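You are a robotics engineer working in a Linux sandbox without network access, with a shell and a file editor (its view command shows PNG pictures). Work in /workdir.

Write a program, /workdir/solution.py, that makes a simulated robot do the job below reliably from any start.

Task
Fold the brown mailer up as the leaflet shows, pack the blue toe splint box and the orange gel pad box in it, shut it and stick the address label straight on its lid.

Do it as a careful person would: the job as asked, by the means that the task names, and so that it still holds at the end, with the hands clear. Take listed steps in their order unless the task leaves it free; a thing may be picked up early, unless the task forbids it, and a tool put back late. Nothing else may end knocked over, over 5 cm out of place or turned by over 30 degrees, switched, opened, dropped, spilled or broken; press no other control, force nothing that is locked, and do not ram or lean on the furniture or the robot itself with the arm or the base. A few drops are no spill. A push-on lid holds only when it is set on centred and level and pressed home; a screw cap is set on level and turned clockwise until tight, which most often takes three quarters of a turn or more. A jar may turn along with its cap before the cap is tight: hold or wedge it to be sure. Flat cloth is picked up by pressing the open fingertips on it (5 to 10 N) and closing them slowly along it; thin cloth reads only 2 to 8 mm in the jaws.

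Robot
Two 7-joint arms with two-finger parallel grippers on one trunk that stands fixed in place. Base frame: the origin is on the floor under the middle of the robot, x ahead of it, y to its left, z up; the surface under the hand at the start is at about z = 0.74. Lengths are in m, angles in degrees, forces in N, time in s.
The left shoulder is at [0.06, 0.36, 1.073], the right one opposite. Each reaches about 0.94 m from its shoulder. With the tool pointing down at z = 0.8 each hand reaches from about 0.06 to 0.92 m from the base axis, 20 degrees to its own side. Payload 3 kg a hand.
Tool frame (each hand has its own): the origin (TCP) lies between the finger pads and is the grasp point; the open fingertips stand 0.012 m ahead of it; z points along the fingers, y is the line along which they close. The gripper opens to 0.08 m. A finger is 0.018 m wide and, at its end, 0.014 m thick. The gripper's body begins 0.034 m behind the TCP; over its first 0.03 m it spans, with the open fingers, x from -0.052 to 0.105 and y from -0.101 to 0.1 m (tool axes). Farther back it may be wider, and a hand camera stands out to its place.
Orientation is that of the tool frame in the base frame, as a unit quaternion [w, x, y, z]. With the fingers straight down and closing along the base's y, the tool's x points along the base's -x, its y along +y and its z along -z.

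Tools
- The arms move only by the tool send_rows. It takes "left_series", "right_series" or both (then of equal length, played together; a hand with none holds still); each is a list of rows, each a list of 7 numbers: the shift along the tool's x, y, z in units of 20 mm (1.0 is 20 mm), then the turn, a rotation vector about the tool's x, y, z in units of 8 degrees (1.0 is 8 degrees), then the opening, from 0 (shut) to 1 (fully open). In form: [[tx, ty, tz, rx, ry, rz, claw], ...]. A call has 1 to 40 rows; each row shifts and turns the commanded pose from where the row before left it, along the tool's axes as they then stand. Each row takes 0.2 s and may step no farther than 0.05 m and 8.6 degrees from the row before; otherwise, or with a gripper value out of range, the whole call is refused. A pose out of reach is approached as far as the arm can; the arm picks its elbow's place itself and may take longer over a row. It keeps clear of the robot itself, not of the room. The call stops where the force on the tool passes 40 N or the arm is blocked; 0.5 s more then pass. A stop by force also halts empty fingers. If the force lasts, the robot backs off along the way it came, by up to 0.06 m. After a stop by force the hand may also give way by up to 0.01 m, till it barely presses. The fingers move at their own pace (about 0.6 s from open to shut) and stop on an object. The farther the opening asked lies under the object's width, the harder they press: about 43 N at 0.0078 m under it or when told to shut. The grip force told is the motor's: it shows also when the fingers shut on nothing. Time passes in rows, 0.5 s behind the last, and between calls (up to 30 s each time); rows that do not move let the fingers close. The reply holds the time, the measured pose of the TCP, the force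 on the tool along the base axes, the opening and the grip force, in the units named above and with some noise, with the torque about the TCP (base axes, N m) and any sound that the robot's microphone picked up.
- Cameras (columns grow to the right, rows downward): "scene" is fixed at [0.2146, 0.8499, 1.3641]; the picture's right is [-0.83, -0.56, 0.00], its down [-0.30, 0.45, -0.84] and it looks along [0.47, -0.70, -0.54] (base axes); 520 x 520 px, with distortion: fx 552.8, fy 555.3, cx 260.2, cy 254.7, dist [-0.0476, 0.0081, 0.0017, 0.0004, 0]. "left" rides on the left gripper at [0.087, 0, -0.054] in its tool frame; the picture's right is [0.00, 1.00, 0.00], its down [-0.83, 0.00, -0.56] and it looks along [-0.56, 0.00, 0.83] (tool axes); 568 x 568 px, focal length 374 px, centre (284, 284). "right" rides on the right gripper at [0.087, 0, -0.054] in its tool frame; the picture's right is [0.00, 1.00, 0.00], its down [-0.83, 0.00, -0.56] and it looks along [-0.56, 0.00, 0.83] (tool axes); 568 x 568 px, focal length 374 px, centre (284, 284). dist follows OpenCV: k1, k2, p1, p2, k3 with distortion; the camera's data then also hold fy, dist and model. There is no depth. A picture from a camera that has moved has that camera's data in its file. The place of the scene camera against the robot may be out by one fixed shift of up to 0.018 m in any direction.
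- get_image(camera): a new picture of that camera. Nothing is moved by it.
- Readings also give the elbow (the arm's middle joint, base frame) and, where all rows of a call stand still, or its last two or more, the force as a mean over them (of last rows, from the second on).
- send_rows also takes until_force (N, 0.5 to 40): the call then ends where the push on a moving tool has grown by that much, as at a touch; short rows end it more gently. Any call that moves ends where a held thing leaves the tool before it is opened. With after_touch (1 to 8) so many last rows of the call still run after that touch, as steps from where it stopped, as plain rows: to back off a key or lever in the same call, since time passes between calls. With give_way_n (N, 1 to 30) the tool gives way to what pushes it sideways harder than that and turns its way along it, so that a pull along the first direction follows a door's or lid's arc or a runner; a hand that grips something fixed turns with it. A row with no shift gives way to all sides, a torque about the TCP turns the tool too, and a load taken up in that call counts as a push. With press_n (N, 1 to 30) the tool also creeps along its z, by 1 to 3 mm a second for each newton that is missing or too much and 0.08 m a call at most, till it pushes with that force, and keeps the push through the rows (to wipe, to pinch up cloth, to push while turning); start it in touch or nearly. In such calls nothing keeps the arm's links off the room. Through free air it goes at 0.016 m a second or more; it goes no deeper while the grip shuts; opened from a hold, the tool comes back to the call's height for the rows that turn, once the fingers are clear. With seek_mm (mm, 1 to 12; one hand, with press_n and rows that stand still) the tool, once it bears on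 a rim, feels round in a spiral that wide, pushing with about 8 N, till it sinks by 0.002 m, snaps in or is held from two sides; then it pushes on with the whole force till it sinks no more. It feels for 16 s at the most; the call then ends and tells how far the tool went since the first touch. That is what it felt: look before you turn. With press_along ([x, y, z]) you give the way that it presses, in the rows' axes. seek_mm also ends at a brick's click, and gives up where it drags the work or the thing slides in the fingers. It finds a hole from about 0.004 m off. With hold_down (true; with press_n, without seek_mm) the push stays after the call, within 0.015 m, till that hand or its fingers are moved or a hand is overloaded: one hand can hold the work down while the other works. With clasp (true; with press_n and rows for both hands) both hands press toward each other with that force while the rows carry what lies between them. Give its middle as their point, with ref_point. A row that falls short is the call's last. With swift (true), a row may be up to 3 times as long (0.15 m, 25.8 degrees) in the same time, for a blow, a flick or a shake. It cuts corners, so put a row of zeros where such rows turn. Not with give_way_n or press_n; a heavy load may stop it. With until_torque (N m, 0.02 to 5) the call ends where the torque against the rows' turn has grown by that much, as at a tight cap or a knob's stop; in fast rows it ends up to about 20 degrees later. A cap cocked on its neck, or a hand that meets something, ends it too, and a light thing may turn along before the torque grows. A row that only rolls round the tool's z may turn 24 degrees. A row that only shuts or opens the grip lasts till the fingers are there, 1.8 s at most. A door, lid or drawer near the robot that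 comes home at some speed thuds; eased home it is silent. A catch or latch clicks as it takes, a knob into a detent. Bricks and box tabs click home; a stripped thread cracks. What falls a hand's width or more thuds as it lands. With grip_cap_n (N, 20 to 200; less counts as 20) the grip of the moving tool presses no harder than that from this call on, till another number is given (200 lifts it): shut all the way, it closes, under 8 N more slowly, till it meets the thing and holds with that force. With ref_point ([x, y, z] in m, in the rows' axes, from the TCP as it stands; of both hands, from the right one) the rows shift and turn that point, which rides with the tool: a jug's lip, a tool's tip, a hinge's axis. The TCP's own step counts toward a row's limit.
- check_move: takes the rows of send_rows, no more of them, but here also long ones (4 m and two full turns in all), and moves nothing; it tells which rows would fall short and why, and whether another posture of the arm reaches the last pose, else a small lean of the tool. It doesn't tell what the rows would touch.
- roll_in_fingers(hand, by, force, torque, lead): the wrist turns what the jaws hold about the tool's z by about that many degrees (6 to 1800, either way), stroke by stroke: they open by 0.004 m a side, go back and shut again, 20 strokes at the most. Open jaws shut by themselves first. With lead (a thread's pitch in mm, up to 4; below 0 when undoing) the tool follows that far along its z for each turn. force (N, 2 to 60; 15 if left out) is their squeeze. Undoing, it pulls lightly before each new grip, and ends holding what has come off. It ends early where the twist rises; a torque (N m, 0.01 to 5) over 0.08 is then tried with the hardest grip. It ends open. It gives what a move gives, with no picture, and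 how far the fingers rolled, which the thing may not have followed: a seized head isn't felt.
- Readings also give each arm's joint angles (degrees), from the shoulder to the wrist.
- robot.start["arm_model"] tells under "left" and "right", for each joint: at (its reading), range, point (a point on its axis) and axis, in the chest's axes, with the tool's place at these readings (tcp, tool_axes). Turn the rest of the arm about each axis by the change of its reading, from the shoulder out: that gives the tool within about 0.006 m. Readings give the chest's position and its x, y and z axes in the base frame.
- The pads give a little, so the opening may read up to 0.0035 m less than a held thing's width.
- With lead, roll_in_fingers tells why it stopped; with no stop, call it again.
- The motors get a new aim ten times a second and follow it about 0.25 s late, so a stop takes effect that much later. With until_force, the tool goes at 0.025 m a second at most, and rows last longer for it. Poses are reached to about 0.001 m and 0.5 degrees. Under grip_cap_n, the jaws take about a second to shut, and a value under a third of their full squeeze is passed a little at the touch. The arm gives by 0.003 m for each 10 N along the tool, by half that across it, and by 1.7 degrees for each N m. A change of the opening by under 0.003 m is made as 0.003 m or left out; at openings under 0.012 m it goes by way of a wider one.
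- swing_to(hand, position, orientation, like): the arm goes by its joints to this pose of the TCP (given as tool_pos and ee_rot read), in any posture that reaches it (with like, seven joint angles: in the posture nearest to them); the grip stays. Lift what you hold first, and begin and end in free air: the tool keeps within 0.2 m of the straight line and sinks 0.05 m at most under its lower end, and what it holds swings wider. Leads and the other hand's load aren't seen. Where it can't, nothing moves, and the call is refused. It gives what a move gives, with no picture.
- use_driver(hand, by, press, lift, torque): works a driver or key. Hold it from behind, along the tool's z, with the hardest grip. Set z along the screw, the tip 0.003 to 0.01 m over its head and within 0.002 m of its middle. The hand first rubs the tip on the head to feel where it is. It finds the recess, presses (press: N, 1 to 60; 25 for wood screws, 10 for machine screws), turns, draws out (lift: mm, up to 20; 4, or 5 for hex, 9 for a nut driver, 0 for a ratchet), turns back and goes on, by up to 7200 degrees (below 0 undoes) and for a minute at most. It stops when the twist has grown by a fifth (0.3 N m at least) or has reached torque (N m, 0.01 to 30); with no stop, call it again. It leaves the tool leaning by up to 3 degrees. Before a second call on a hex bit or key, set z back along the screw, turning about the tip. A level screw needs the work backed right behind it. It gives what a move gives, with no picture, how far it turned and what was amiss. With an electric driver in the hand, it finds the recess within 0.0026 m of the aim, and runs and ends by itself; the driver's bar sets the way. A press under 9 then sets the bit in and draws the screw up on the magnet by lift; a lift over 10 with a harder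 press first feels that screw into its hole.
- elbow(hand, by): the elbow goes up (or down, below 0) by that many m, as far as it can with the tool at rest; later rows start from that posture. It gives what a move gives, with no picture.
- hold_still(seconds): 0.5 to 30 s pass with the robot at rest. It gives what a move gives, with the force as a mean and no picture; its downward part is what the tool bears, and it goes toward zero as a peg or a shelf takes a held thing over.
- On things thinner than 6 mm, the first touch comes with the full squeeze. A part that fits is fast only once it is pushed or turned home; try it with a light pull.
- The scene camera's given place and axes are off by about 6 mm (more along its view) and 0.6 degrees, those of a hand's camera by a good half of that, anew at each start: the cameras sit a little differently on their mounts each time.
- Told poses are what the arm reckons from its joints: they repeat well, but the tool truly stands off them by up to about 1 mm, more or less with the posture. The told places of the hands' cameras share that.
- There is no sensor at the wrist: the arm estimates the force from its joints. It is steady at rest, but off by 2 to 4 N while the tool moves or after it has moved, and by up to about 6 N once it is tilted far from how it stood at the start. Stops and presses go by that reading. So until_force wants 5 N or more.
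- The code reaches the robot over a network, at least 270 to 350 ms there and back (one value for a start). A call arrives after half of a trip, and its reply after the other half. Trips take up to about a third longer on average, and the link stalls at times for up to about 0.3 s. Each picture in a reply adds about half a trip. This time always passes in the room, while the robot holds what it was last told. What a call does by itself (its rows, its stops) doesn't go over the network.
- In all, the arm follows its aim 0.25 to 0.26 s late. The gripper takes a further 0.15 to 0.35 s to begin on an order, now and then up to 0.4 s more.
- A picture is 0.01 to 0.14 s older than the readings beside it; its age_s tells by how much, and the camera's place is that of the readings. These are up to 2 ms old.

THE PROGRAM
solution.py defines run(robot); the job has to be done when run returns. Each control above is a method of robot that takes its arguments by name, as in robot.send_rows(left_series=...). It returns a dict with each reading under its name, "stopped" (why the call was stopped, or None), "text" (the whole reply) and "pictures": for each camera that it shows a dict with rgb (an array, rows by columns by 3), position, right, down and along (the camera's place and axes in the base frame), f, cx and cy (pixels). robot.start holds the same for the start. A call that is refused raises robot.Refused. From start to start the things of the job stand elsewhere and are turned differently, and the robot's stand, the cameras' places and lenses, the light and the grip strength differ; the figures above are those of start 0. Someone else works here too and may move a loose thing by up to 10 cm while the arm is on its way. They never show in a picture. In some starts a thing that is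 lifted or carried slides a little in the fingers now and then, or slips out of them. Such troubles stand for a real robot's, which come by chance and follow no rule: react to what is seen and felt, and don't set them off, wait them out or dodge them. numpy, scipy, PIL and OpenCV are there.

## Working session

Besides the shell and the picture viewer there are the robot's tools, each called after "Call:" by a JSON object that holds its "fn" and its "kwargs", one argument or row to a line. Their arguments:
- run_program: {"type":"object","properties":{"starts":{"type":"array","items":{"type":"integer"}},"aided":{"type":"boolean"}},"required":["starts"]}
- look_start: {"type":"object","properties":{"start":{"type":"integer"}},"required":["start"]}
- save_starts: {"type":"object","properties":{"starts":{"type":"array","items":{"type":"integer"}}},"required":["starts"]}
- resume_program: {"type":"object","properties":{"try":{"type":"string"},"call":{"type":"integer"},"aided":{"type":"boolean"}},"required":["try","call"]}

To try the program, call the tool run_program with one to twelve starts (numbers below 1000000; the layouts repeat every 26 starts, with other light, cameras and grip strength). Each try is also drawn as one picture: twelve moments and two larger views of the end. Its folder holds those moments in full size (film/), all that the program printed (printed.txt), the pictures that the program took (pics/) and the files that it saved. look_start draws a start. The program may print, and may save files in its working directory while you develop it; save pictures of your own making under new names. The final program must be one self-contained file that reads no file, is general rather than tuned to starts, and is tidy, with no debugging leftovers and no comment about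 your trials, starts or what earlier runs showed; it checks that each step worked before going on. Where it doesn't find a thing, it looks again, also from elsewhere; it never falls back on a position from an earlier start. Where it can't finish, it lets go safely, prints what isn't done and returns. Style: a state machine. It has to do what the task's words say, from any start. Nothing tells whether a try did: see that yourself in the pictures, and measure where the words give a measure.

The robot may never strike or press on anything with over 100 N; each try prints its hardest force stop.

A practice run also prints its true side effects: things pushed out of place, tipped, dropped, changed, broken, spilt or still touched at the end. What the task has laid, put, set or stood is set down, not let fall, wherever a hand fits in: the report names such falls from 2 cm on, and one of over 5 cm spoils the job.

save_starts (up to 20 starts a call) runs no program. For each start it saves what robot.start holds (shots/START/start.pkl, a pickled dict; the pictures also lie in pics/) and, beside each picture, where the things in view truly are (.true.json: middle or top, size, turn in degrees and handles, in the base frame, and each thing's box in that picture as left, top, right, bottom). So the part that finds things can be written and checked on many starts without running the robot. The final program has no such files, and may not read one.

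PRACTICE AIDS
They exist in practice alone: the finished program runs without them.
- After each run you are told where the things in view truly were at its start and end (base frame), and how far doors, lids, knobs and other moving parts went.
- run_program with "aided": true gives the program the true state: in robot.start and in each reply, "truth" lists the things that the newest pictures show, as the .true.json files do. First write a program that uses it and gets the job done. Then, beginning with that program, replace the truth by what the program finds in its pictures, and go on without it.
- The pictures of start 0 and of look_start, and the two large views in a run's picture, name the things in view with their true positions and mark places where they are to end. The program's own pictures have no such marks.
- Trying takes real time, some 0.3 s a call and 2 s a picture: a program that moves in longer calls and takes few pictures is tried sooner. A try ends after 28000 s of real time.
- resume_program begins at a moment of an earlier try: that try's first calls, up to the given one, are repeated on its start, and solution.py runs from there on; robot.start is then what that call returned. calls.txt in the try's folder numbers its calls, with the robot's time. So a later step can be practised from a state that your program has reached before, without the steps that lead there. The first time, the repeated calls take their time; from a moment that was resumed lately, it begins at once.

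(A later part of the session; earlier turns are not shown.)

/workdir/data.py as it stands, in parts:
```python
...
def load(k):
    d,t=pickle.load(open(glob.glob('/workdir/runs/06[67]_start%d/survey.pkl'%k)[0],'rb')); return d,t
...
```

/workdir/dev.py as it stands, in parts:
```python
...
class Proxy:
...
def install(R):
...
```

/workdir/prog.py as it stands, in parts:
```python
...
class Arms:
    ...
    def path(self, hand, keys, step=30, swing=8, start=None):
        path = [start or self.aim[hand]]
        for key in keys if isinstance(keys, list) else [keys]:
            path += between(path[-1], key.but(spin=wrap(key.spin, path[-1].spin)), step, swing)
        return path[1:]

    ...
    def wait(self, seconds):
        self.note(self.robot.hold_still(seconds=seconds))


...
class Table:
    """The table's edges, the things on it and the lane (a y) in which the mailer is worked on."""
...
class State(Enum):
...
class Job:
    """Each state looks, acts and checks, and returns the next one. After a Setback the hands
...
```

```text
truly, at the start (base frame, m): brown mailer middle [0.574, 0.065, 0.741], turned 86.0 degrees; blue toe splint box middle [0.659, 0.559, 0.749], turned 75.0 degrees; brown mailer inside top [0.57, 0.065, 0.743], turned 86.0 degrees; orange gel pad box middle [0.675, 0.332, 0.748], turned -163.0 degrees; address label middle [0.742, -0.239, 0.815], turned -105.0 degrees; brown mailer right inner wall middle [0.585, 0.256, 0.741], turned to 0.0 degrees (shut 90.0, open 0.0); brown mailer left back ear middle [0.481, -0.044, 0.741], turned to 0.0 degrees (shut 90.0, open 0.0); brown mailer right back ear middle [0.495, 0.185, 0.741], turned to 0.0 degrees (shut 90.0, open 0.0); brown mailer right wall top middle [0.583, 0.223, 0.741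], turned to 0.0 degrees (shut 90.0, open 0.0); brown mailer left outer wall middle [0.566, -0.059, 0.741], turned to -0.0 degrees (shut 90.0, open 0.0); brown mailer left lid wing middle [0.394, -0.029, 0.741], turned to 0.0 degrees (shut 90.0, open 0.0); brown mailer left wall top middle [0.564, -0.093, 0.741], turned to 0.0 degrees (shut 90.0, open 0.0); brown mailer right outer wall middle [0.581, 0.189, 0.741], turned to -0.0 degrees (shut 90.0, open 0.0); brown mailer right lid wing middle [0.407, 0.18, 0.741], turned to 0.0 degrees (shut 90.0, open 0.0); brown mailer back wall middle [0.487, 0.07, 0.741], turned to -0.0 degrees (shut 90.0, open 0.0); brown mailer left inner wall middle [0.562, -0.126, 0.741], turned to 0.0 degrees (shut 90.0, open 0.0)
truly, at the end (base frame, m): brown mailer middle [0.524, 0.096, 0.741], turned 0.0 degrees; address label middle [0.524, 0.097, 0.802], turned 1.0 degrees; brown mailer front wall middle [0.524, 0.039, 0.772], turned to 89.4 degrees (shut 90.0, open 0.0); brown mailer tuck flap middle [0.524, 0.042, 0.771], turned to 88.2 degrees (shut 90.0, open 0.0); brown mailer lid middle [0.524, 0.096, 0.8], turned to 91.4 degrees (shut 90.0, open 0.0); brown mailer left wall top middle [0.434, 0.095, 0.803], turned to 88.7 degrees (shut 90.0, open 0.0); brown mailer right wall top middle [0.614, 0.096, 0.803], turned to 86.4 degrees (shut 90.0, open 0.0); brown mailer left lid wing middle [0.442, 0.096, 0.778], turned to 89.0 degrees (shut 90.0, open 0.0); brown mailer right lid wing middle [0.606, 0.097, 0.778], turned to 89.0 degrees (shut 90.0, open 0.0); brown mailer left inner wall middle [0.438, 0.095, 0.773], turned to 90.6 degrees (shut 90.0, open 0.0); brown mailer right inner wall middle [0.61, 0.096, 0.773], turned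 to 92.9 degrees (shut 90.0, open 0.0); brown mailer left outer wall middle [0.43, 0.095, 0.772], turned to 89.5 degrees (shut 90.0, open 0.0); brown mailer right outer wall middle [0.617, 0.096, 0.772], turned to 89.6 degrees (shut 90.0, open 0.0); brown mailer back wall middle [0.523, 0.152, 0.772], turned to 91.0 degrees (shut 90.0, open 0.0); label feeder middle [0.784, -0.25, 0.777], turned -105.0 degrees
truly, parts that move: brown mailer right inner wall turns from 90 (shut) to 0 (open) degrees: 0 at the start, 0 to 118.7 on the way, 92.9 at the end; brown mailer left back ear turns from 90 (shut) to 0 (open) degrees: 0 at the start, -71.5 to 143.1 on the way, 89.5 at the end; brown mailer right back ear turns from 90 (shut) to 0 (open) degrees: 0 at the start, -71.5 to 136.8 on the way, 89.5 at the end; brown mailer right wall top turns from 90 (shut) to 0 (open) degrees: 0 at the start, 0 to 89.1 on the way, 86.4 at the end; brown mailer left outer wall turns from 90 (shut) to 0 (open) degrees: -0 at the start, -0.3 to 90.4 on the way, 89.5 at the end; brown mailer left lid wing turns from 90 (shut) to 0 (open) degrees: 0 at the start, 0 to 148.8 on the way, 89 at the end; brown mailer left wall top turns from 90 (shut) to 0 (open) degrees: 0 at the start, 0 to 99.2 on the way, 88.7 at the end; brown mailer right outer wall turns from 90 (shut) to 0 (open) degrees: -0 at the start, -0 to 90.4 on the way, 89.6 at the end
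The mailer is packed, shut and labelled.

start 22372: the program ran to its end; ended at 1054 s after 469 calls; force stops 0; side effects: none; picture: runs/101_start22372/film.png
truly, at the start (base frame, m): brown mailer middle [0.62, 0.03, 0.741], turned -56.0 degrees; blue toe splint box middle [0.496, 0.373, 0.749], turned 87.0 degrees; brown mailer inside top [0.624, 0.032, 0.743], turned -56.0 degrees; orange gel pad box middle [0.709, 0.339, 0.748], turned 144.0 degrees; address label middle [0.692, -0.341, 0.815], turned -65.0 degrees; label feeder middle [0.731, -0.323, 0.777], turned -65.0 degrees; brown mailer right front ear middle [0.613, -0.113, 0.741], turned to -0.0 degrees (shut 90.0, open 0.0); brown mailer right inner wall middle [0.727, -0.129, 0.741], turned to 0.0 degrees (shut 90.0, open 0.0); brown mailer right wall top middle [0.708, -0.101, 0.741], turned to 0.0 degrees (shut 90.0, open 0.0); brown mailer right outer wall middle [0.689, -0.073, 0.741], turned to -0.0 degrees (shut 90.0, open 0.0); brown mailer front wall middle [0.548, -0.018, 0.741], turned to 0.0 degrees (shut 90.0, open 0.0); brown mailer right back ear middle [0.755, -0.018, 0.741], turned to 0.0 degrees (shut 90.0, open 0.0); brown mailer left inner wall middle [0.514, 0.189, 0.741], turned to 0.0 degrees (shut 90.0, open 0.0); brown mailer left back ear middle [0.627, 0.173, 0.741], turned to 0.0 degrees (shut 90.0, open 0.0); brown mailer left lid wing middle [0.706, 0.213, 0.741], turned to 0.0 degrees (shut 90.0, open 0.0); brown mailer left wall top middle [0.532, 0.161, 0.741], turned to 0.0 degrees (shut 90.0, open 0.0)
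truly, at the end (base frame, m): brown mailer middle [0.525, 0.095, 0.741], turned 1.0 degrees; address label middle [0.525, 0.096, 0.802], turned 2.0 degrees; brown mailer front wall middle [0.526, 0.038, 0.772], turned to 89.3 degrees (shut 90.0, open 0.0); brown mailer tuck flap middle [0.526, 0.041, 0.771], turned to 88.3 degrees (shut 90.0, open 0.0); brown mailer lid middle [0.525, 0.096, 0.8], turned to 91.3 degrees (shut 90.0, open 0.0); brown mailer left wall top middle [0.435, 0.094, 0.803], turned to 88.9 degrees (shut 90.0, open 0.0); brown mailer right wall top middle [0.615, 0.097, 0.803], turned to 86.2 degrees (shut 90.0, open 0.0); brown mailer left lid wing middle [0.443, 0.095, 0.778], turned to 89.0 degrees (shut 90.0, open 0.0); brown mailer right lid wing middle [0.608, 0.097, 0.778], turned to 89.0 degrees (shut 90.0, open 0.0); brown mailer left inner wall middle [0.439, 0.094, 0.773], turned to 90.4 degrees (shut 90.0, open 0.0); brown mailer right inner wall middle [0.612, 0.097, 0.773], turned to 93.1 degrees (shut 90.0, open 0.0); brown mailer left outer wall middle [0.432, 0.094, 0.772], turned to 89.5 degrees (shut 90.0, open 0.0); brown mailer right outer wall middle [0.619, 0.097, 0.772], turned to 89.6 degrees (shut 90.0, open 0.0); brown mailer back wall middle [0.524, 0.151, 0.772], turned to 91.1 degrees (shut 90.0, open 0.0); label feeder middle [0.73, -0.323, 0.777], turned -65.0 degrees
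truly, parts that move: brown mailer right front ear turns from 90 (shut) to 0 (open) degrees: -0 at the start, -0 to 148.1 on the way, 89.5 at the end; brown mailer right inner wall turns from 90 (shut) to 0 (open) degrees: 0 at the start, 0 to 119.2 on the way, 93.1 at the end; brown mailer right wall top turns from 90 (shut) to 0 (open) degrees: 0 at the start, -0.1 to 89 on the way, 86.2 at the end; brown mailer right outer wall turns from 90 (shut) to 0 (open) degrees: -0 at the start, -0 to 90.4 on the way, 89.6 at the end; brown mailer front wall turns from 90 (shut) to 0 (open) degrees: 0 at the start, 0 to 132.2 on the way, 89.3 at the end; brown mailer right back ear turns from 90 (shut) to 0 (open) degrees: 0 at the start, -71.9 to 137.6 on the way, 89.5 at the end; brown mailer left inner wall turns from 90 (shut) to 0 (open) degrees: 0 at the start, 0 to 107.6 on the way, 90.4 at the end; brown mailer left back ear turns from 90 (shut) to 0 (open) degrees: 0 at the start, -71.9 to 127.7 on the way, 89.5 at the end
The mailer is packed, shut and labelled.

start 23415: the program ran to its end; ended at 1058 s after 476 calls; force stops 0; side effects: none; picture: runs/101_start23415/film.png
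truly, at the start (base frame, m): brown mailer middle [0.55, 0.105, 0.741], turned -106.0 degrees; blue toe splint box middle [0.657, 0.44, 0.749], turned 31.0 degrees; brown mailer inside top [0.554, 0.104, 0.743], turned -106.0 degrees; orange gel pad box middle [0.745, 0.303, 0.748], turned -149.0 degrees; address label middle [0.723, -0.256, 0.815], turned -107.0 degrees; brown mailer left inner wall middle [0.604, 0.289, 0.741], turned to 0.0 degrees (shut 90.0, open 0.0); brown mailer right front ear middle [0.435, 0.019, 0.741], turned to -0.0 degrees (shut 90.0, open 0.0); brown mailer left wall top middle [0.594, 0.257, 0.741], turned to 0.0 degrees (shut 90.0, open 0.0); brown mailer right inner wall middle [0.496, -0.078, 0.741], turned to 0.0 degrees (shut 90.0, open 0.0); brown mailer left front ear middle [0.5, 0.24, 0.741], turned to -0.0 degrees (shut 90.0, open 0.0); brown mailer right wall top middle [0.505, -0.046, 0.741], turned to 0.0 degrees (shut 90.0, open 0.0); brown mailer right outer wall middle [0.515, -0.014, 0.741], turned to -0.0 degrees (shut 90.0, open 0.0); brown mailer left outer wall middle [0.585, 0.224, 0.741], turned to -0.0 degrees (shut 90.0, open 0.0); brown mailer front wall middle [0.467, 0.13, 0.741], turned to 0.0 degrees (shut 90.0, open 0.0); brown mailer right back ear middle [0.6, -0.029, 0.741], turned to 0.0 degrees (shut 90.0, open 0.0); brown mailer left back ear middle [0.665, 0.191, 0.741], turned to 0.0 degrees (shut 90.0, open 0.0)
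truly, at the end (base frame, m): brown mailer middle [0.572, 0.097, 0.741], turned 1.0 degrees; address label middle [0.573, 0.099, 0.802], turned 0.0 degrees; brown mailer front wall middle [0.573, 0.04, 0.772], turned to 89.3 degrees (shut 90.0, open 0.0); brown mailer tuck flap middle [0.573, 0.043, 0.771], turned to 88.3 degrees (shut 90.0, open 0.0); brown mailer lid middle [0.572, 0.097, 0.8], turned to 91.3 degrees (shut 90.0, open 0.0); brown mailer left wall top middle [0.482, 0.096, 0.803], turned to 88.2 degrees (shut 90.0, open 0.0); brown mailer right wall top middle [0.662, 0.097, 0.803], turned to 86.5 degrees (shut 90.0, open 0.0); brown mailer right lid wing middle [0.655, 0.098, 0.778], turned to 89.0 degrees (shut 90.0, open 0.0); brown mailer left inner wall middle [0.486, 0.096, 0.773], turned to 91.1 degrees (shut 90.0, open 0.0); brown mailer right inner wall middle [0.659, 0.097, 0.773], turned to 92.8 degrees (shut 90.0, open 0.0); brown mailer left outer wall middle [0.479, 0.096, 0.772], turned to 89.5 degrees (shut 90.0, open 0.0); brown mailer right outer wall middle [0.666, 0.097, 0.772], turned to 89.6 degrees (shut 90.0, open 0.0); brown mailer back wall middle [0.572, 0.152, 0.772], turned to 91.1 degrees (shut 90.0, open 0.0); label feeder middle [0.764, -0.269, 0.777], turned -107.0 degrees
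truly, parts that move: brown mailer left inner wall turns from 90 (shut) to 0 (open) degrees: 0 at the start, 0 to 108.3 on the way, 91.1 at the end; brown mailer right front ear turns from 90 (shut) to 0 (open) degrees: -0 at the start, -0 to 149.7 on the way, 89.5 at the end; brown mailer left wall top turns from 90 (shut) to 0 (open) degrees: 0 at the start, 0 to 98.3 on the way, 88.2 at the end; brown mailer right inner wall turns from 90 (shut) to 0 (open) degrees: 0 at the start, 0 to 121.2 on the way, 92.8 at the end; brown mailer left front ear turns from 90 (shut) to 0 (open) degrees: -0 at the start, -0 to 150.5 on the way, 89.5 at the end; brown mailer right wall top turns from 90 (shut) to 0 (open) degrees: 0 at the start, -0.1 to 89.6 on the way, 86.5 at the end; brown mailer right outer wall turns from 90 (shut) to 0 (open) degrees: -0 at the start, -0 to 90.5 on the way, 89.6 at the end; brown mailer left outer wall turns from 90 (shut) to 0 (open) degrees: -0 at the start, -0.3 to 90.4 on the way, 89.5 at the end
The mailer is packed, shut and labelled.

start 24459: the program ran to its end; ended at 1002 s after 446 calls; force stops 0; side effects: none; picture: runs/101_start24459/film.png
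truly, at the start (base frame, m): brown mailer middle [0.705, -0.021, 0.741], turned 61.0 degrees; blue toe splint box middle [0.586, 0.368, 0.749], turned -64.0 degrees; brown mailer inside top [0.702, -0.019, 0.743], turned 61.0 degrees; orange gel pad box middle [0.573, 0.247, 0.748], turned -170.0 degrees; address label middle [0.503, -0.411, 0.815], turned -51.0 degrees; label feeder middle [0.536, -0.383, 0.777], turned -51.0 degrees; brown mailer left inner wall middle [0.613, -0.188, 0.741], turned to 0.0 degrees (shut 90.0, open 0.0); brown mailer left back ear middle [0.575, -0.08, 0.741], turned to 0.0 degrees (shut 90.0, open 0.0); brown mailer left wall top middle [0.629, -0.159, 0.741], turned to 0.0 degrees (shut 90.0, open 0.0); brown mailer right lid wing middle [0.604, 0.154, 0.741], turned to 0.0 degrees (shut 90.0, open 0.0); brown mailer left lid wing middle [0.503, -0.029, 0.741], turned to 0.0 degrees (shut 90.0, open 0.0); brown mailer left outer wall middle [0.645, -0.129, 0.741], turned to -0.0 degrees (shut 90.0, open 0.0); brown mailer right back ear middle [0.686, 0.121, 0.741], turned to 0.0 degrees (shut 90.0, open 0.0); brown mailer tuck flap middle [0.483, 0.102, 0.741], turned to -0.0 degrees (shut 90.0, open 0.0); brown mailer lid middle [0.554, 0.063, 0.741], turned to -0.0 degrees (shut 90.0, open 0.0); brown mailer left front ear middle [0.725, -0.163, 0.741], turned to -0.0 degrees (shut 90.0, open 0.0)
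truly, at the end (base frame, m): brown mailer middle [0.525, 0.097, 0.741], turned 1.0 degrees; address label middle [0.525, 0.101, 0.802], turned 1.0 degrees; brown mailer front wall middle [0.526, 0.04, 0.772], turned to 89.3 degrees (shut 90.0, open 0.0); brown mailer tuck flap middle [0.526, 0.043, 0.771], turned to 88.2 degrees (shut 90.0, open 0.0); brown mailer lid middle [0.525, 0.098, 0.8], turned to 91.3 degrees (shut 90.0, open 0.0); brown mailer left wall top middle [0.435, 0.096, 0.803], turned to 88.4 degrees (shut 90.0, open 0.0); brown mailer right wall top middle [0.615, 0.099, 0.803], turned to 86.0 degrees (shut 90.0, open 0.0); brown mailer left lid wing middle [0.442, 0.097, 0.778], turned to 89.0 degrees (shut 90.0, open 0.0); brown mailer right lid wing middle [0.607, 0.1, 0.778], turned to 89.0 degrees (shut 90.0, open 0.0); brown mailer left inner wall middle [0.438, 0.096, 0.773], turned to 90.9 degrees (shut 90.0, open 0.0); brown mailer right inner wall middle [0.611, 0.099, 0.773], turned to 93.4 degrees (shut 90.0, open 0.0); brown mailer left outer wall middle [0.431, 0.096, 0.772], turned to 89.5 degrees (shut 90.0, open 0.0); brown mailer right outer wall middle [0.618, 0.099, 0.772], turned to 89.6 degrees (shut 90.0, open 0.0); brown mailer back wall middle [0.524, 0.153, 0.772], turned to 91.1 degrees (shut 90.0, open 0.0); label feeder middle [0.536, -0.383, 0.777], turned -51.0 degrees
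truly, parts that move: brown mailer left inner wall turns from 90 (shut) to 0 (open) degrees: 0 at the start, 0 to 109.7 on the way, 90.9 at the end; brown mailer left back ear turns from 90 (shut) to 0 (open) degrees: 0 at the start, -71.7 to 135 on the way, 89.5 at the end; brown mailer left wall top turns from 90 (shut) to 0 (open) degrees: 0 at the start, 0 to 98.6 on the way, 88.4 at the end; brown mailer right lid wing turns from 90 (shut) to 0 (open) degrees: 0 at the start, 0 to 149.3 on the way, 89 at the end; brown mailer left lid wing turns from 90 (shut) to 0 (open) degrees: 0 at the start, 0 to 150.2 on the way, 89 at the end; brown mailer left outer wall turns from 90 (shut) to 0 (open) degrees: -0 at the start, -0.5 to 90.4 on the way, 89.5 at the end; brown mailer right back ear turns from 90 (shut) to 0 (open) degrees: 0 at the start, -71.7 to 139.9 on the way, 89.5 at the end; brown mailer tuck flap turns from 90 (shut) to 0 (open) degrees: -0 at the start, -0 to 161.2 on the way, 88.2 at the end
The mailer is packed, shut and labelled.
```

```bash
cd /workdir && cp runs/101_start20285/solution.py tmp/prog_101.py && python3 - <<'E'
import json,glob
d='runs/101_start20285'
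C=[l.split() for l in open(d+'/calls.txt')]
o=[]
for i,c in enumerate(C[235:],235):
    dt=float(c[1])-float(C[i-1][1]); n=int(c[0])
    o.append('%d:%s%.1f'%(n,{'send_rows':'r','get_image':'I','swing_to':'S','hold_still':'H'}[c[3]],dt))
print(' '.join(o))
E
ls runs/101_start20285/pics/*.png | tail -22 | xargs -n1 basename | tr '\n' ' '; echo; sed -n '/== RIGHT_WALL/,/== LEFT_WALL/p' runs/100_start9/trace.txt | cut -c1-200
```

```text
236:r1.4 237:r2.5 238:r2.2 239:S2.9 240:I0.3 241:I0.6 242:S3.0 243:r1.6 244:I0.3 245:r2.0 246:r1.8 247:r1.7 248:S3.5 249:r1.6 250:r2.7 251:r1.3 252:r4.0 253:r2.1 254:r3.8 255:r1.0 256:r1.4 257:H6.9 258:r1.7 259:r2.3 260:r1.2 261:r1.0 262:r1.1 263:r1.0 264:r1.0 265:r1.0 266:H2.9 267:r1.0 268:H2.8 269:r1.6 270:r1.5 271:r2.0 272:r1.5 273:r2.0 274:r2.2 275:r2.1 276:r2.0 277:S2.2 278:S3.7 279:I0.4 280:I0.5 281:S2.2 282:S2.8 283:r1.7 284:I0.3 285:r2.0 286:r1.9 287:r1.2 288:S3.6 289:r1.6 290:r2.7 291:r1.3 292:r4.0 293:r2.0 294:r2.8 295:r1.0 296:r2.1 297:r1.4 298:r2.0 299:r1.7 300:r2.0 301:r1.8 302:S2.3 303:S3.5 304:I0.3 305:I0.6 306:S1.6 307:S1.9 308:S2.8 309:r1.6 310:I0.3 311:r2.0 312:r1.9 313:r1.2 314:S3.5 315:r1.6 316:r2.2 317:r1.3 318:r4.0 319:r2.1 320:r2.6 321:r1.1 322:r1.8 323:r1.4 324:r1.9 325:r1.6 326:r2.0 327:r2.0 328:S2.4 329:S3.4 330:I0.3 331:I0.5 332:S2.5 333:S2.8 334:r1.7 335:I0.3 336:r2.0 337:r1.8 338:r1.3 339:S3.5 340:r1.6 341:r2.3 342:r1.2 343:r4.0 344:r2.1 345:r2.7 346:r1.0 347:r2.1 348:r1.4 349:r2.0 350:r1.6 351:r2.1
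170_left.png 197_left.png 198_right.png 204_right.png 217_left.png 218_right.png 223_left.png 250_left.png 251_right.png 256_right.png 283_left.png 284_right.png 287_right.png 324_left.png 325_right.png 329_right.png 350_left.png 351_right.png 357_right.png 378_left.png 379_right.png 383_right.png 
## == RIGHT_WALL t581.0 real 1257 
 583.5  L0 (-213 -5 269) F(-1 0 2) g80.1
 584.8  R0 (213 104 270) F(0 0 1) g80.1
 587.4  L0 (-77 -60 169) F(-1 0 3) g80.1 J-28,-9,42,152,43,44,-124
 589.1  L4 (-76 -61 74) F(0 1 2) g33.9 J-26,12,41,152,37,24,-125
##   589 track r41 q0.98 0.1s (485 132 -104.4) e(2.1 -0.0 -0.4)
 591.5  L4 (-60 -57 32) F(-0 -1 3) g33.9
 593.4  L3 (-60 -57 32) F(0 -0 3) g2.9 front=90 back=79 lid=-64 M(484 133 -104 t1)
 595.2  L4 (-28 -51 32) F(1 1 2) g2.9 M(481 101 -105 t1)
 598.7  R0 (257 -45 120) F(-1 -1 -0) g80.1 J41,-4,-2,160,93,16,-35
 600.5  R4 (258 -45 7) F(1 -1 -0) g25.1 J44,20,-8,150,124,24,-69
 603.2  R7 (256 -46 -23) F(0 -1 -0) g19.1
 604.5  R2 (236 -46 -23) F(2 -1 0) g18.9
 608.5  R16 (127 -9 87) F(1 -2 0) g49.9 J45,17,-2,138,105,19,-42 back=77 Rfear=89 Rbear=88 Router=84 Rtop=7 Rinner=6
 610.6  R6 (101 -9 78) F(1 -1 1) g49.9 Rbear=91 Router=90 Rtop=22 Rinner=14 M(481 101 -105 t0)
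 614.4  R15 (88 -7 31) F(-3 -1 6) g34.1 J74,33,-27,126,33,27,35 Rbear=89 Router=89 Rtop=58 Rinner=96 M(480 100 -105 t0)
 615.5  R1 (89 -4 29) F(-3 -3 4) g34.1 back=79 Rtop=56 Rinner=101 M(481 100 -105 t0)
 617.0  R1 (90 -3 27) F(-2 -1 1) g8.8 Router=90 Rtop=58 Rinner=122 M(481 101 -105 t1)
 623.8 wait back=81
 625.3  R1 (90 -3 27) F(-1 -1 1) g16.1 Rtop=55 Rinner=119
 627.1  R4 (90 -3 27) F(-1 -1 0) g9.5 Rtop=58 M(480 101 -105 t1)
 628.4  R2 (90 -3 24) F(-1 -2 6) g9.2 Rtop=60 M(481 101 -105 t0)
 629.5  R1 (90 -3 22) F(-0 -1 7) g9.2
 630.6  R1 (90 -2 21) F(2 -3 11) g9.2
 631.6  R1 (90 -2 21) F(4 -2 18) g9.2
 632.7  R1 (90 -2 20) F(6 -4 25) g9.7 Rtop=65 Rinner=114
 633.7  R1 (89 -2 20) F(7 -4 28) g9.9 Rtop=66 Rinner=113
 634.8  R1 (89 -2 20) F(6 -4 30) g9.9 Rtop=69 Rinner=111
 635.9  R1 (89 -2 20) F(7 -5 32) g10.1 Rtop=71 Rinner=108 M(481 102 -105 t0)
 638.8 wait R0 (89 -1 19) F(6 -4 30) g10.1 back=83 Rtop=80 Rinner=100
##   639 TEXT heard: click, click
 640.5  R4 (90 -3 21) F(-0 0 -2) g9.7 back=88 M(480 100 -105 t0)
 641.9  R1 (90 -3 22) F(-0 -1 0) g33.7 M(481 101 -105 t0)
 643.8  R5 (89 -3 18) F(2 -2 17) g33.7 Rtop=83 Rinner=97
 645.1  R2 (88 -3 18) F(4 -4 24) g33.7 Rtop=89 Rinner=91
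 649.0 wait R0 (88 -3 18) F(4 -3 23) g33.7
 650.2  R2 (91 -3 20) F(0 -0 -0) g33.7
 653.9  R14 (167 -2 121) F(0 -1 1) g33.7 J80,12,-40,141,15,31,42 M(480 101 -105 t0)
 655.8  R3 (168 -1 179) F(1 -0 -0) g80.1 J82,2,-44,140,2,39,51
 659.6  R0 (212 107 270) F(-0 -1 0) g80.1 J31,-1,-5,127,0,54,-64
 661.1  L1 (-60 -57 32) F(-0 -1 3) g33.9
 663.4  L7 (-78 -57 145) F(-0 1 0) g33.9 J-14,-3,39,152,4,31,-84
 665.5  L2 (-79 -57 170) F(-0 0 2) g80.1 R2 (212 107 270) F(1 -1 -0) g80.1
 667.6  L0 (-213 -7 270) F(-0 1 2) g80.1 J6,-9,0,137,0,52,-84
##   668 track l42,r43 q0.99 0.4s (482 101 -105.4) e(1.8 -0.4 -0.4) Router 90/90? Rtop 97/88 Rinner 89/91?
## == LEFT_WALL t667.6 real 1530 
```

View /workdir/runs/101_start20285/film.png

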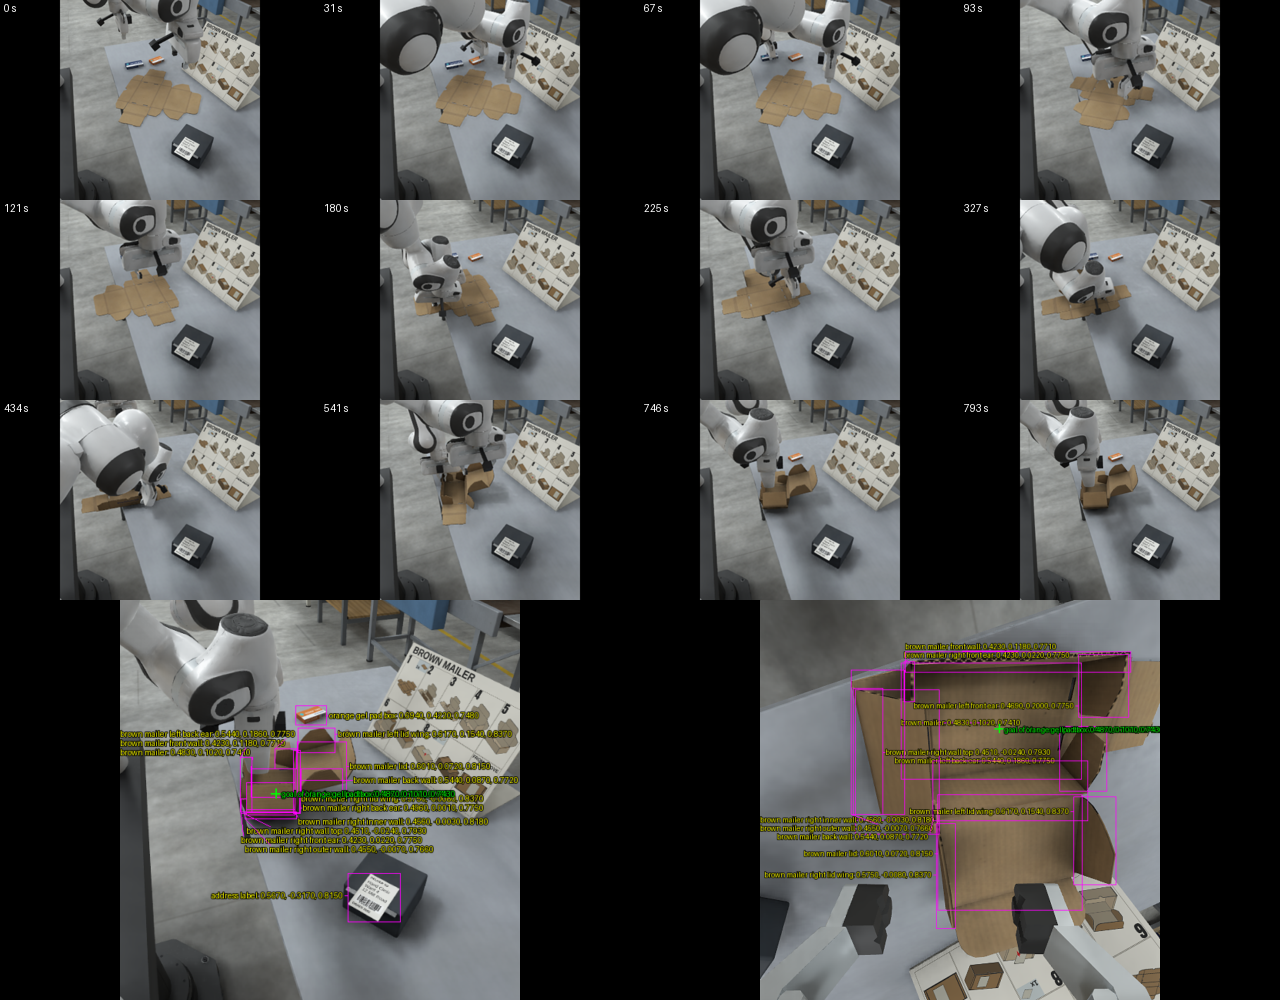

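```bash
cd /workdir && cat > tmp/attach.py <<'E'
import sys; sys.path.insert(0,'/workdir')
import prog as P, dev, numpy as np, pickle
def attach(robot,layout,mailer,edge,lane,state):
    """a Job at a moment of a plain try"""
    st={**robot.start,'arm_model':robot.start.get('arm_model') or pickle.load(open('/workdir/shots/%d/start.pkl'%layout,'rb'))['arm_model']}
    class Bot:
        start=st; Refused=robot.Refused
        def __getattr__(s,n): return getattr(robot,n)
    R=dev.Proxy(Bot()); dev.install(R); J=P.Job(R); R.job=J
    J.table=P.Table(edge,.7); J.table.lane=lane; J.mailer=mailer; J.state=P.State[state]
    return R,J
E
cat > solution.py <<'E'
import sys; sys.path.insert(0,'/workdir/tmp')
from attach import *
def run(robot):
    m={'x':481,'y':101,'yaw':-105,'back':80,'lid':-65,'tuck':50,'front':90}
    R,J=attach(robot,5,m,.401,.1,'RIGHT_WALL'); dev.FINE[0]=1
    for c in ('scene','left','right'): R.get_image(camera=c)
    for i in range(4): J.arms.wait(2)
    print(robot.start['text'][:900])
E
```

```text
(no output)
```

Call:
{"fn": "resume_program", "kwargs": {
  "try": "101_start20285",
  "call": 268,
  "aided": true
}}

```text
start 20285: the program ran to its end; ended at 647 s after 10 calls; force stops 1, the hardest at 58 N; side effects: parcel front is still touched; parcel right side is still touched; parcel right inner is still touched; parcel right roll is still touched; picture: runs/102_start20285/film.png
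truly, at the start (base frame, m): brown mailer middle [0.534, 0.105, 0.741], turned -126.0 degrees; blue toe splint box middle [0.542, 0.38, 0.749], turned -178.0 degrees; brown mailer inside top [0.537, 0.103, 0.743], turned -126.0 degrees; orange gel pad box middle [0.688, 0.383, 0.748], turned -164.0 degrees; address label middle [0.567, -0.317, 0.815], turned -54.0 degrees; brown mailer left front ear middle [0.532, 0.248, 0.741], turned to -0.0 degrees (shut 90.0, open 0.0); brown mailer front wall middle [0.464, 0.156, 0.741], turned to 0.0 degrees (shut 90.0, open 0.0); brown mailer left outer wall middle [0.607, 0.206, 0.741], turned to -0.0 degrees (shut 90.0, open 0.0); brown mailer left wall top middle [0.626, 0.233, 0.741], turned to 0.0 degrees (shut 90.0, open 0.0); brown mailer left inner wall middle [0.646, 0.26, 0.741], turned to 0.0 degrees (shut 90.0, open 0.0); brown mailer right lid wing middle [0.613, -0.081, 0.741], turned to 0.0 degrees (shut 90.0, open 0.0); brown mailer right back ear middle [0.536, -0.038, 0.741], turned to 0.0 degrees (shut 90.0, open 0.0); label feeder middle [0.602, -0.292, 0.777], turned -54.0 degrees; brown mailer lid middle [0.674, 0.004, 0.741], turned to -0.0 degrees (shut 90.0, open 0.0); brown mailer tuck flap middle [0.74, -0.044, 0.741], turned to -0.0 degrees (shut 90.0, open 0.0); brown mailer right front ear middle [0.397, 0.062, 0.741], turned to -0.0 degrees (shut 90.0, open 0.0)
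truly, at the end (base frame, m): brown mailer middle [0.481, 0.102, 0.742], turned -105.0 degrees; orange gel pad box middle [0.694, 0.422, 0.748], turned -164.0 degrees; address label middle [0.567, -0.317, 0.815], turned -54.0 degrees; brown mailer right outer wall middle [0.458, 0.012, 0.772], turned to 90.0 degrees (shut 90.0, open 0.0); brown mailer right inner wall middle [0.459, 0.018, 0.775], turned to 111.2 degrees (shut 90.0, open 0.0); brown mailer right front ear middle [0.428, 0.023, 0.771], turned to 89.6 degrees (shut 90.0, open 0.0); brown mailer right wall top middle [0.458, 0.015, 0.804], turned to 68.8 degrees (shut 90.0, open 0.0); brown mailer right back ear middle [0.493, 0.006, 0.774], turned to 89.6 degrees (shut 90.0, open 0.0); brown mailer left front ear middle [0.474, 0.198, 0.772], turned to 86.4 degrees (shut 90.0, open 0.0); brown mailer front wall middle [0.426, 0.116, 0.772], turned to 89.9 degrees (shut 90.0, open 0.0); brown mailer left outer wall middle [0.513, 0.222, 0.743], turned to 0.2 degrees (shut 90.0, open 0.0); brown mailer left back ear middle [0.54, 0.186, 0.774], turned to 76.2 degrees (shut 90.0, open 0.0); brown mailer back wall middle [0.54, 0.087, 0.772], turned to 82.5 degrees (shut 90.0, open 0.0); brown mailer right lid wing middle [0.567, -0.007, 0.84], turned to 86.8 degrees (shut 90.0, open 0.0); brown mailer left inner wall middle [0.529, 0.287, 0.743], turned to -0.0 degrees (shut 90.0, open 0.0); brown mailer lid middle [0.594, 0.072, 0.819], turned to -64.8 degrees (shut 90.0, open 0.0)
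truly, parts that move: brown mailer left front ear turns from 90 (shut) to 0 (open) degrees: -0 at the start, -0 to 151.4 on the way, 86.4 at the end; brown mailer front wall turns from 90 (shut) to 0 (open) degrees: 0 at the start, 0 to 130.8 on the way, 89.9 at the end; brown mailer left outer wall turns from 90 (shut) to 0 (open) degrees: -0 at the start, -0.3 to 0.2 on the way, 0.2 at the end; brown mailer left wall top turns from 90 (shut) to 0 (open) degrees: 0 at the start, 0 to 0.2 on the way, 0.1 at the end; brown mailer left inner wall turns from 90 (shut) to 0 (open) degrees: 0 at the start, 0 to 0 on the way, -0 at the end; brown mailer right lid wing turns from 90 (shut) to 0 (open) degrees: 0 at the start, 0 to 149.9 on the way, 86.8 at the end; brown mailer right back ear turns from 90 (shut) to 0 (open) degrees: 0 at the start, -72.2 to 140.6 on the way, 89.6 at the end; brown mailer lid turns from 90 (shut) to 0 (open) degrees: -0 at the start, -114.1 to 3.9 on the way, -64.8 at the end
time: 633.5
left_tool_pos: [0.4426, 0.1775, 0.783]
left_ee_rot: [0.116, 0.778, 0.599, -0.149]
left_force: [1.9, 2.9, 0.5]
left_mean force: [1.95, 2.67, 0.49]
left_moment: [-0.17, -0.06, -0.01]
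left_opening: 0.0028
left_grasp_force: 26.8
left_joint angles: [-14.3, 22.5, 35.9, 148.5, 38.5, 14.1, -123.0]
left_elbow: [0.2489, 0.3582, 1.3389]
right_tool_pos: [0.4578, 0.0158, 0.777]
right_ee_rot: [0.004, 0.128, 0.992, 0.004]
right_force: [-4.3, -3.1, 30.2]
right_mean force: [-4.59, -3.29, 30.3]
right_moment: [-0.17, -0.06, 0.05]
right_opening: 0.0092
right_grasp_force: 26.5
right_joint angles: [72.6, 34.5, -26.2, 124.8, 33.2, 26.8, 35.0]
right_elbow: [0.1659, -0.1422, 1.2919]
chest position: [-0.0005, -0.0001, 1.0731]
chest axes: [[1.0, 0.0, 0.0005], [0.0, 1.0, 0.0001], [-0.0005, -0.0001, 1.0]]
```

```bash
cd /workdir && cp prog.py solution.py && cut -c1-220 runs/102_start20285/trace.txt; cat runs/102_start20285/calls.txt | tail -12; ls runs/102_start20285/pics | tail
```

```text
 637.9 wait L0 (-60 -57 32) F(-4 1 0) g2.8 J-14,22,36,148,38,14,-123 R0 (88 -0 25) F(4 -3 29) g9.2 J73,34,-26,125,33,27,35 front=89.7 back=82.4 lid=-64.7 Rfear=89.8 Rbear=89.9 Rwing=86.9 Router=90.3 Rtop=68.4 Rinner=111.
 639.4 wait M(481 102 -105 t0)
##   639 TEXT stopped (right hand): the force on the tool passed its limit at 58 N (the readings are from after the stop); the commanded pose is now the measured one
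 643.7 wait
 646.5 wait
267 630.7 s send_rows
268 633.5 s hold_still
269 633.9 s get_image
270 634.4 s get_image
271 634.9 s get_image
272 637.9 s hold_still
273 639.4 s hold_still
274 639.7 s get_image
275 640.2 s get_image
276 640.7 s get_image
277 643.7 s hold_still
278 646.5 s hold_still
315_left.json
315_left.png
316_right.json
316_right.png
319_scene.json
319_scene.png
320_left.json
320_left.png
321_right.json
321_right.png
```

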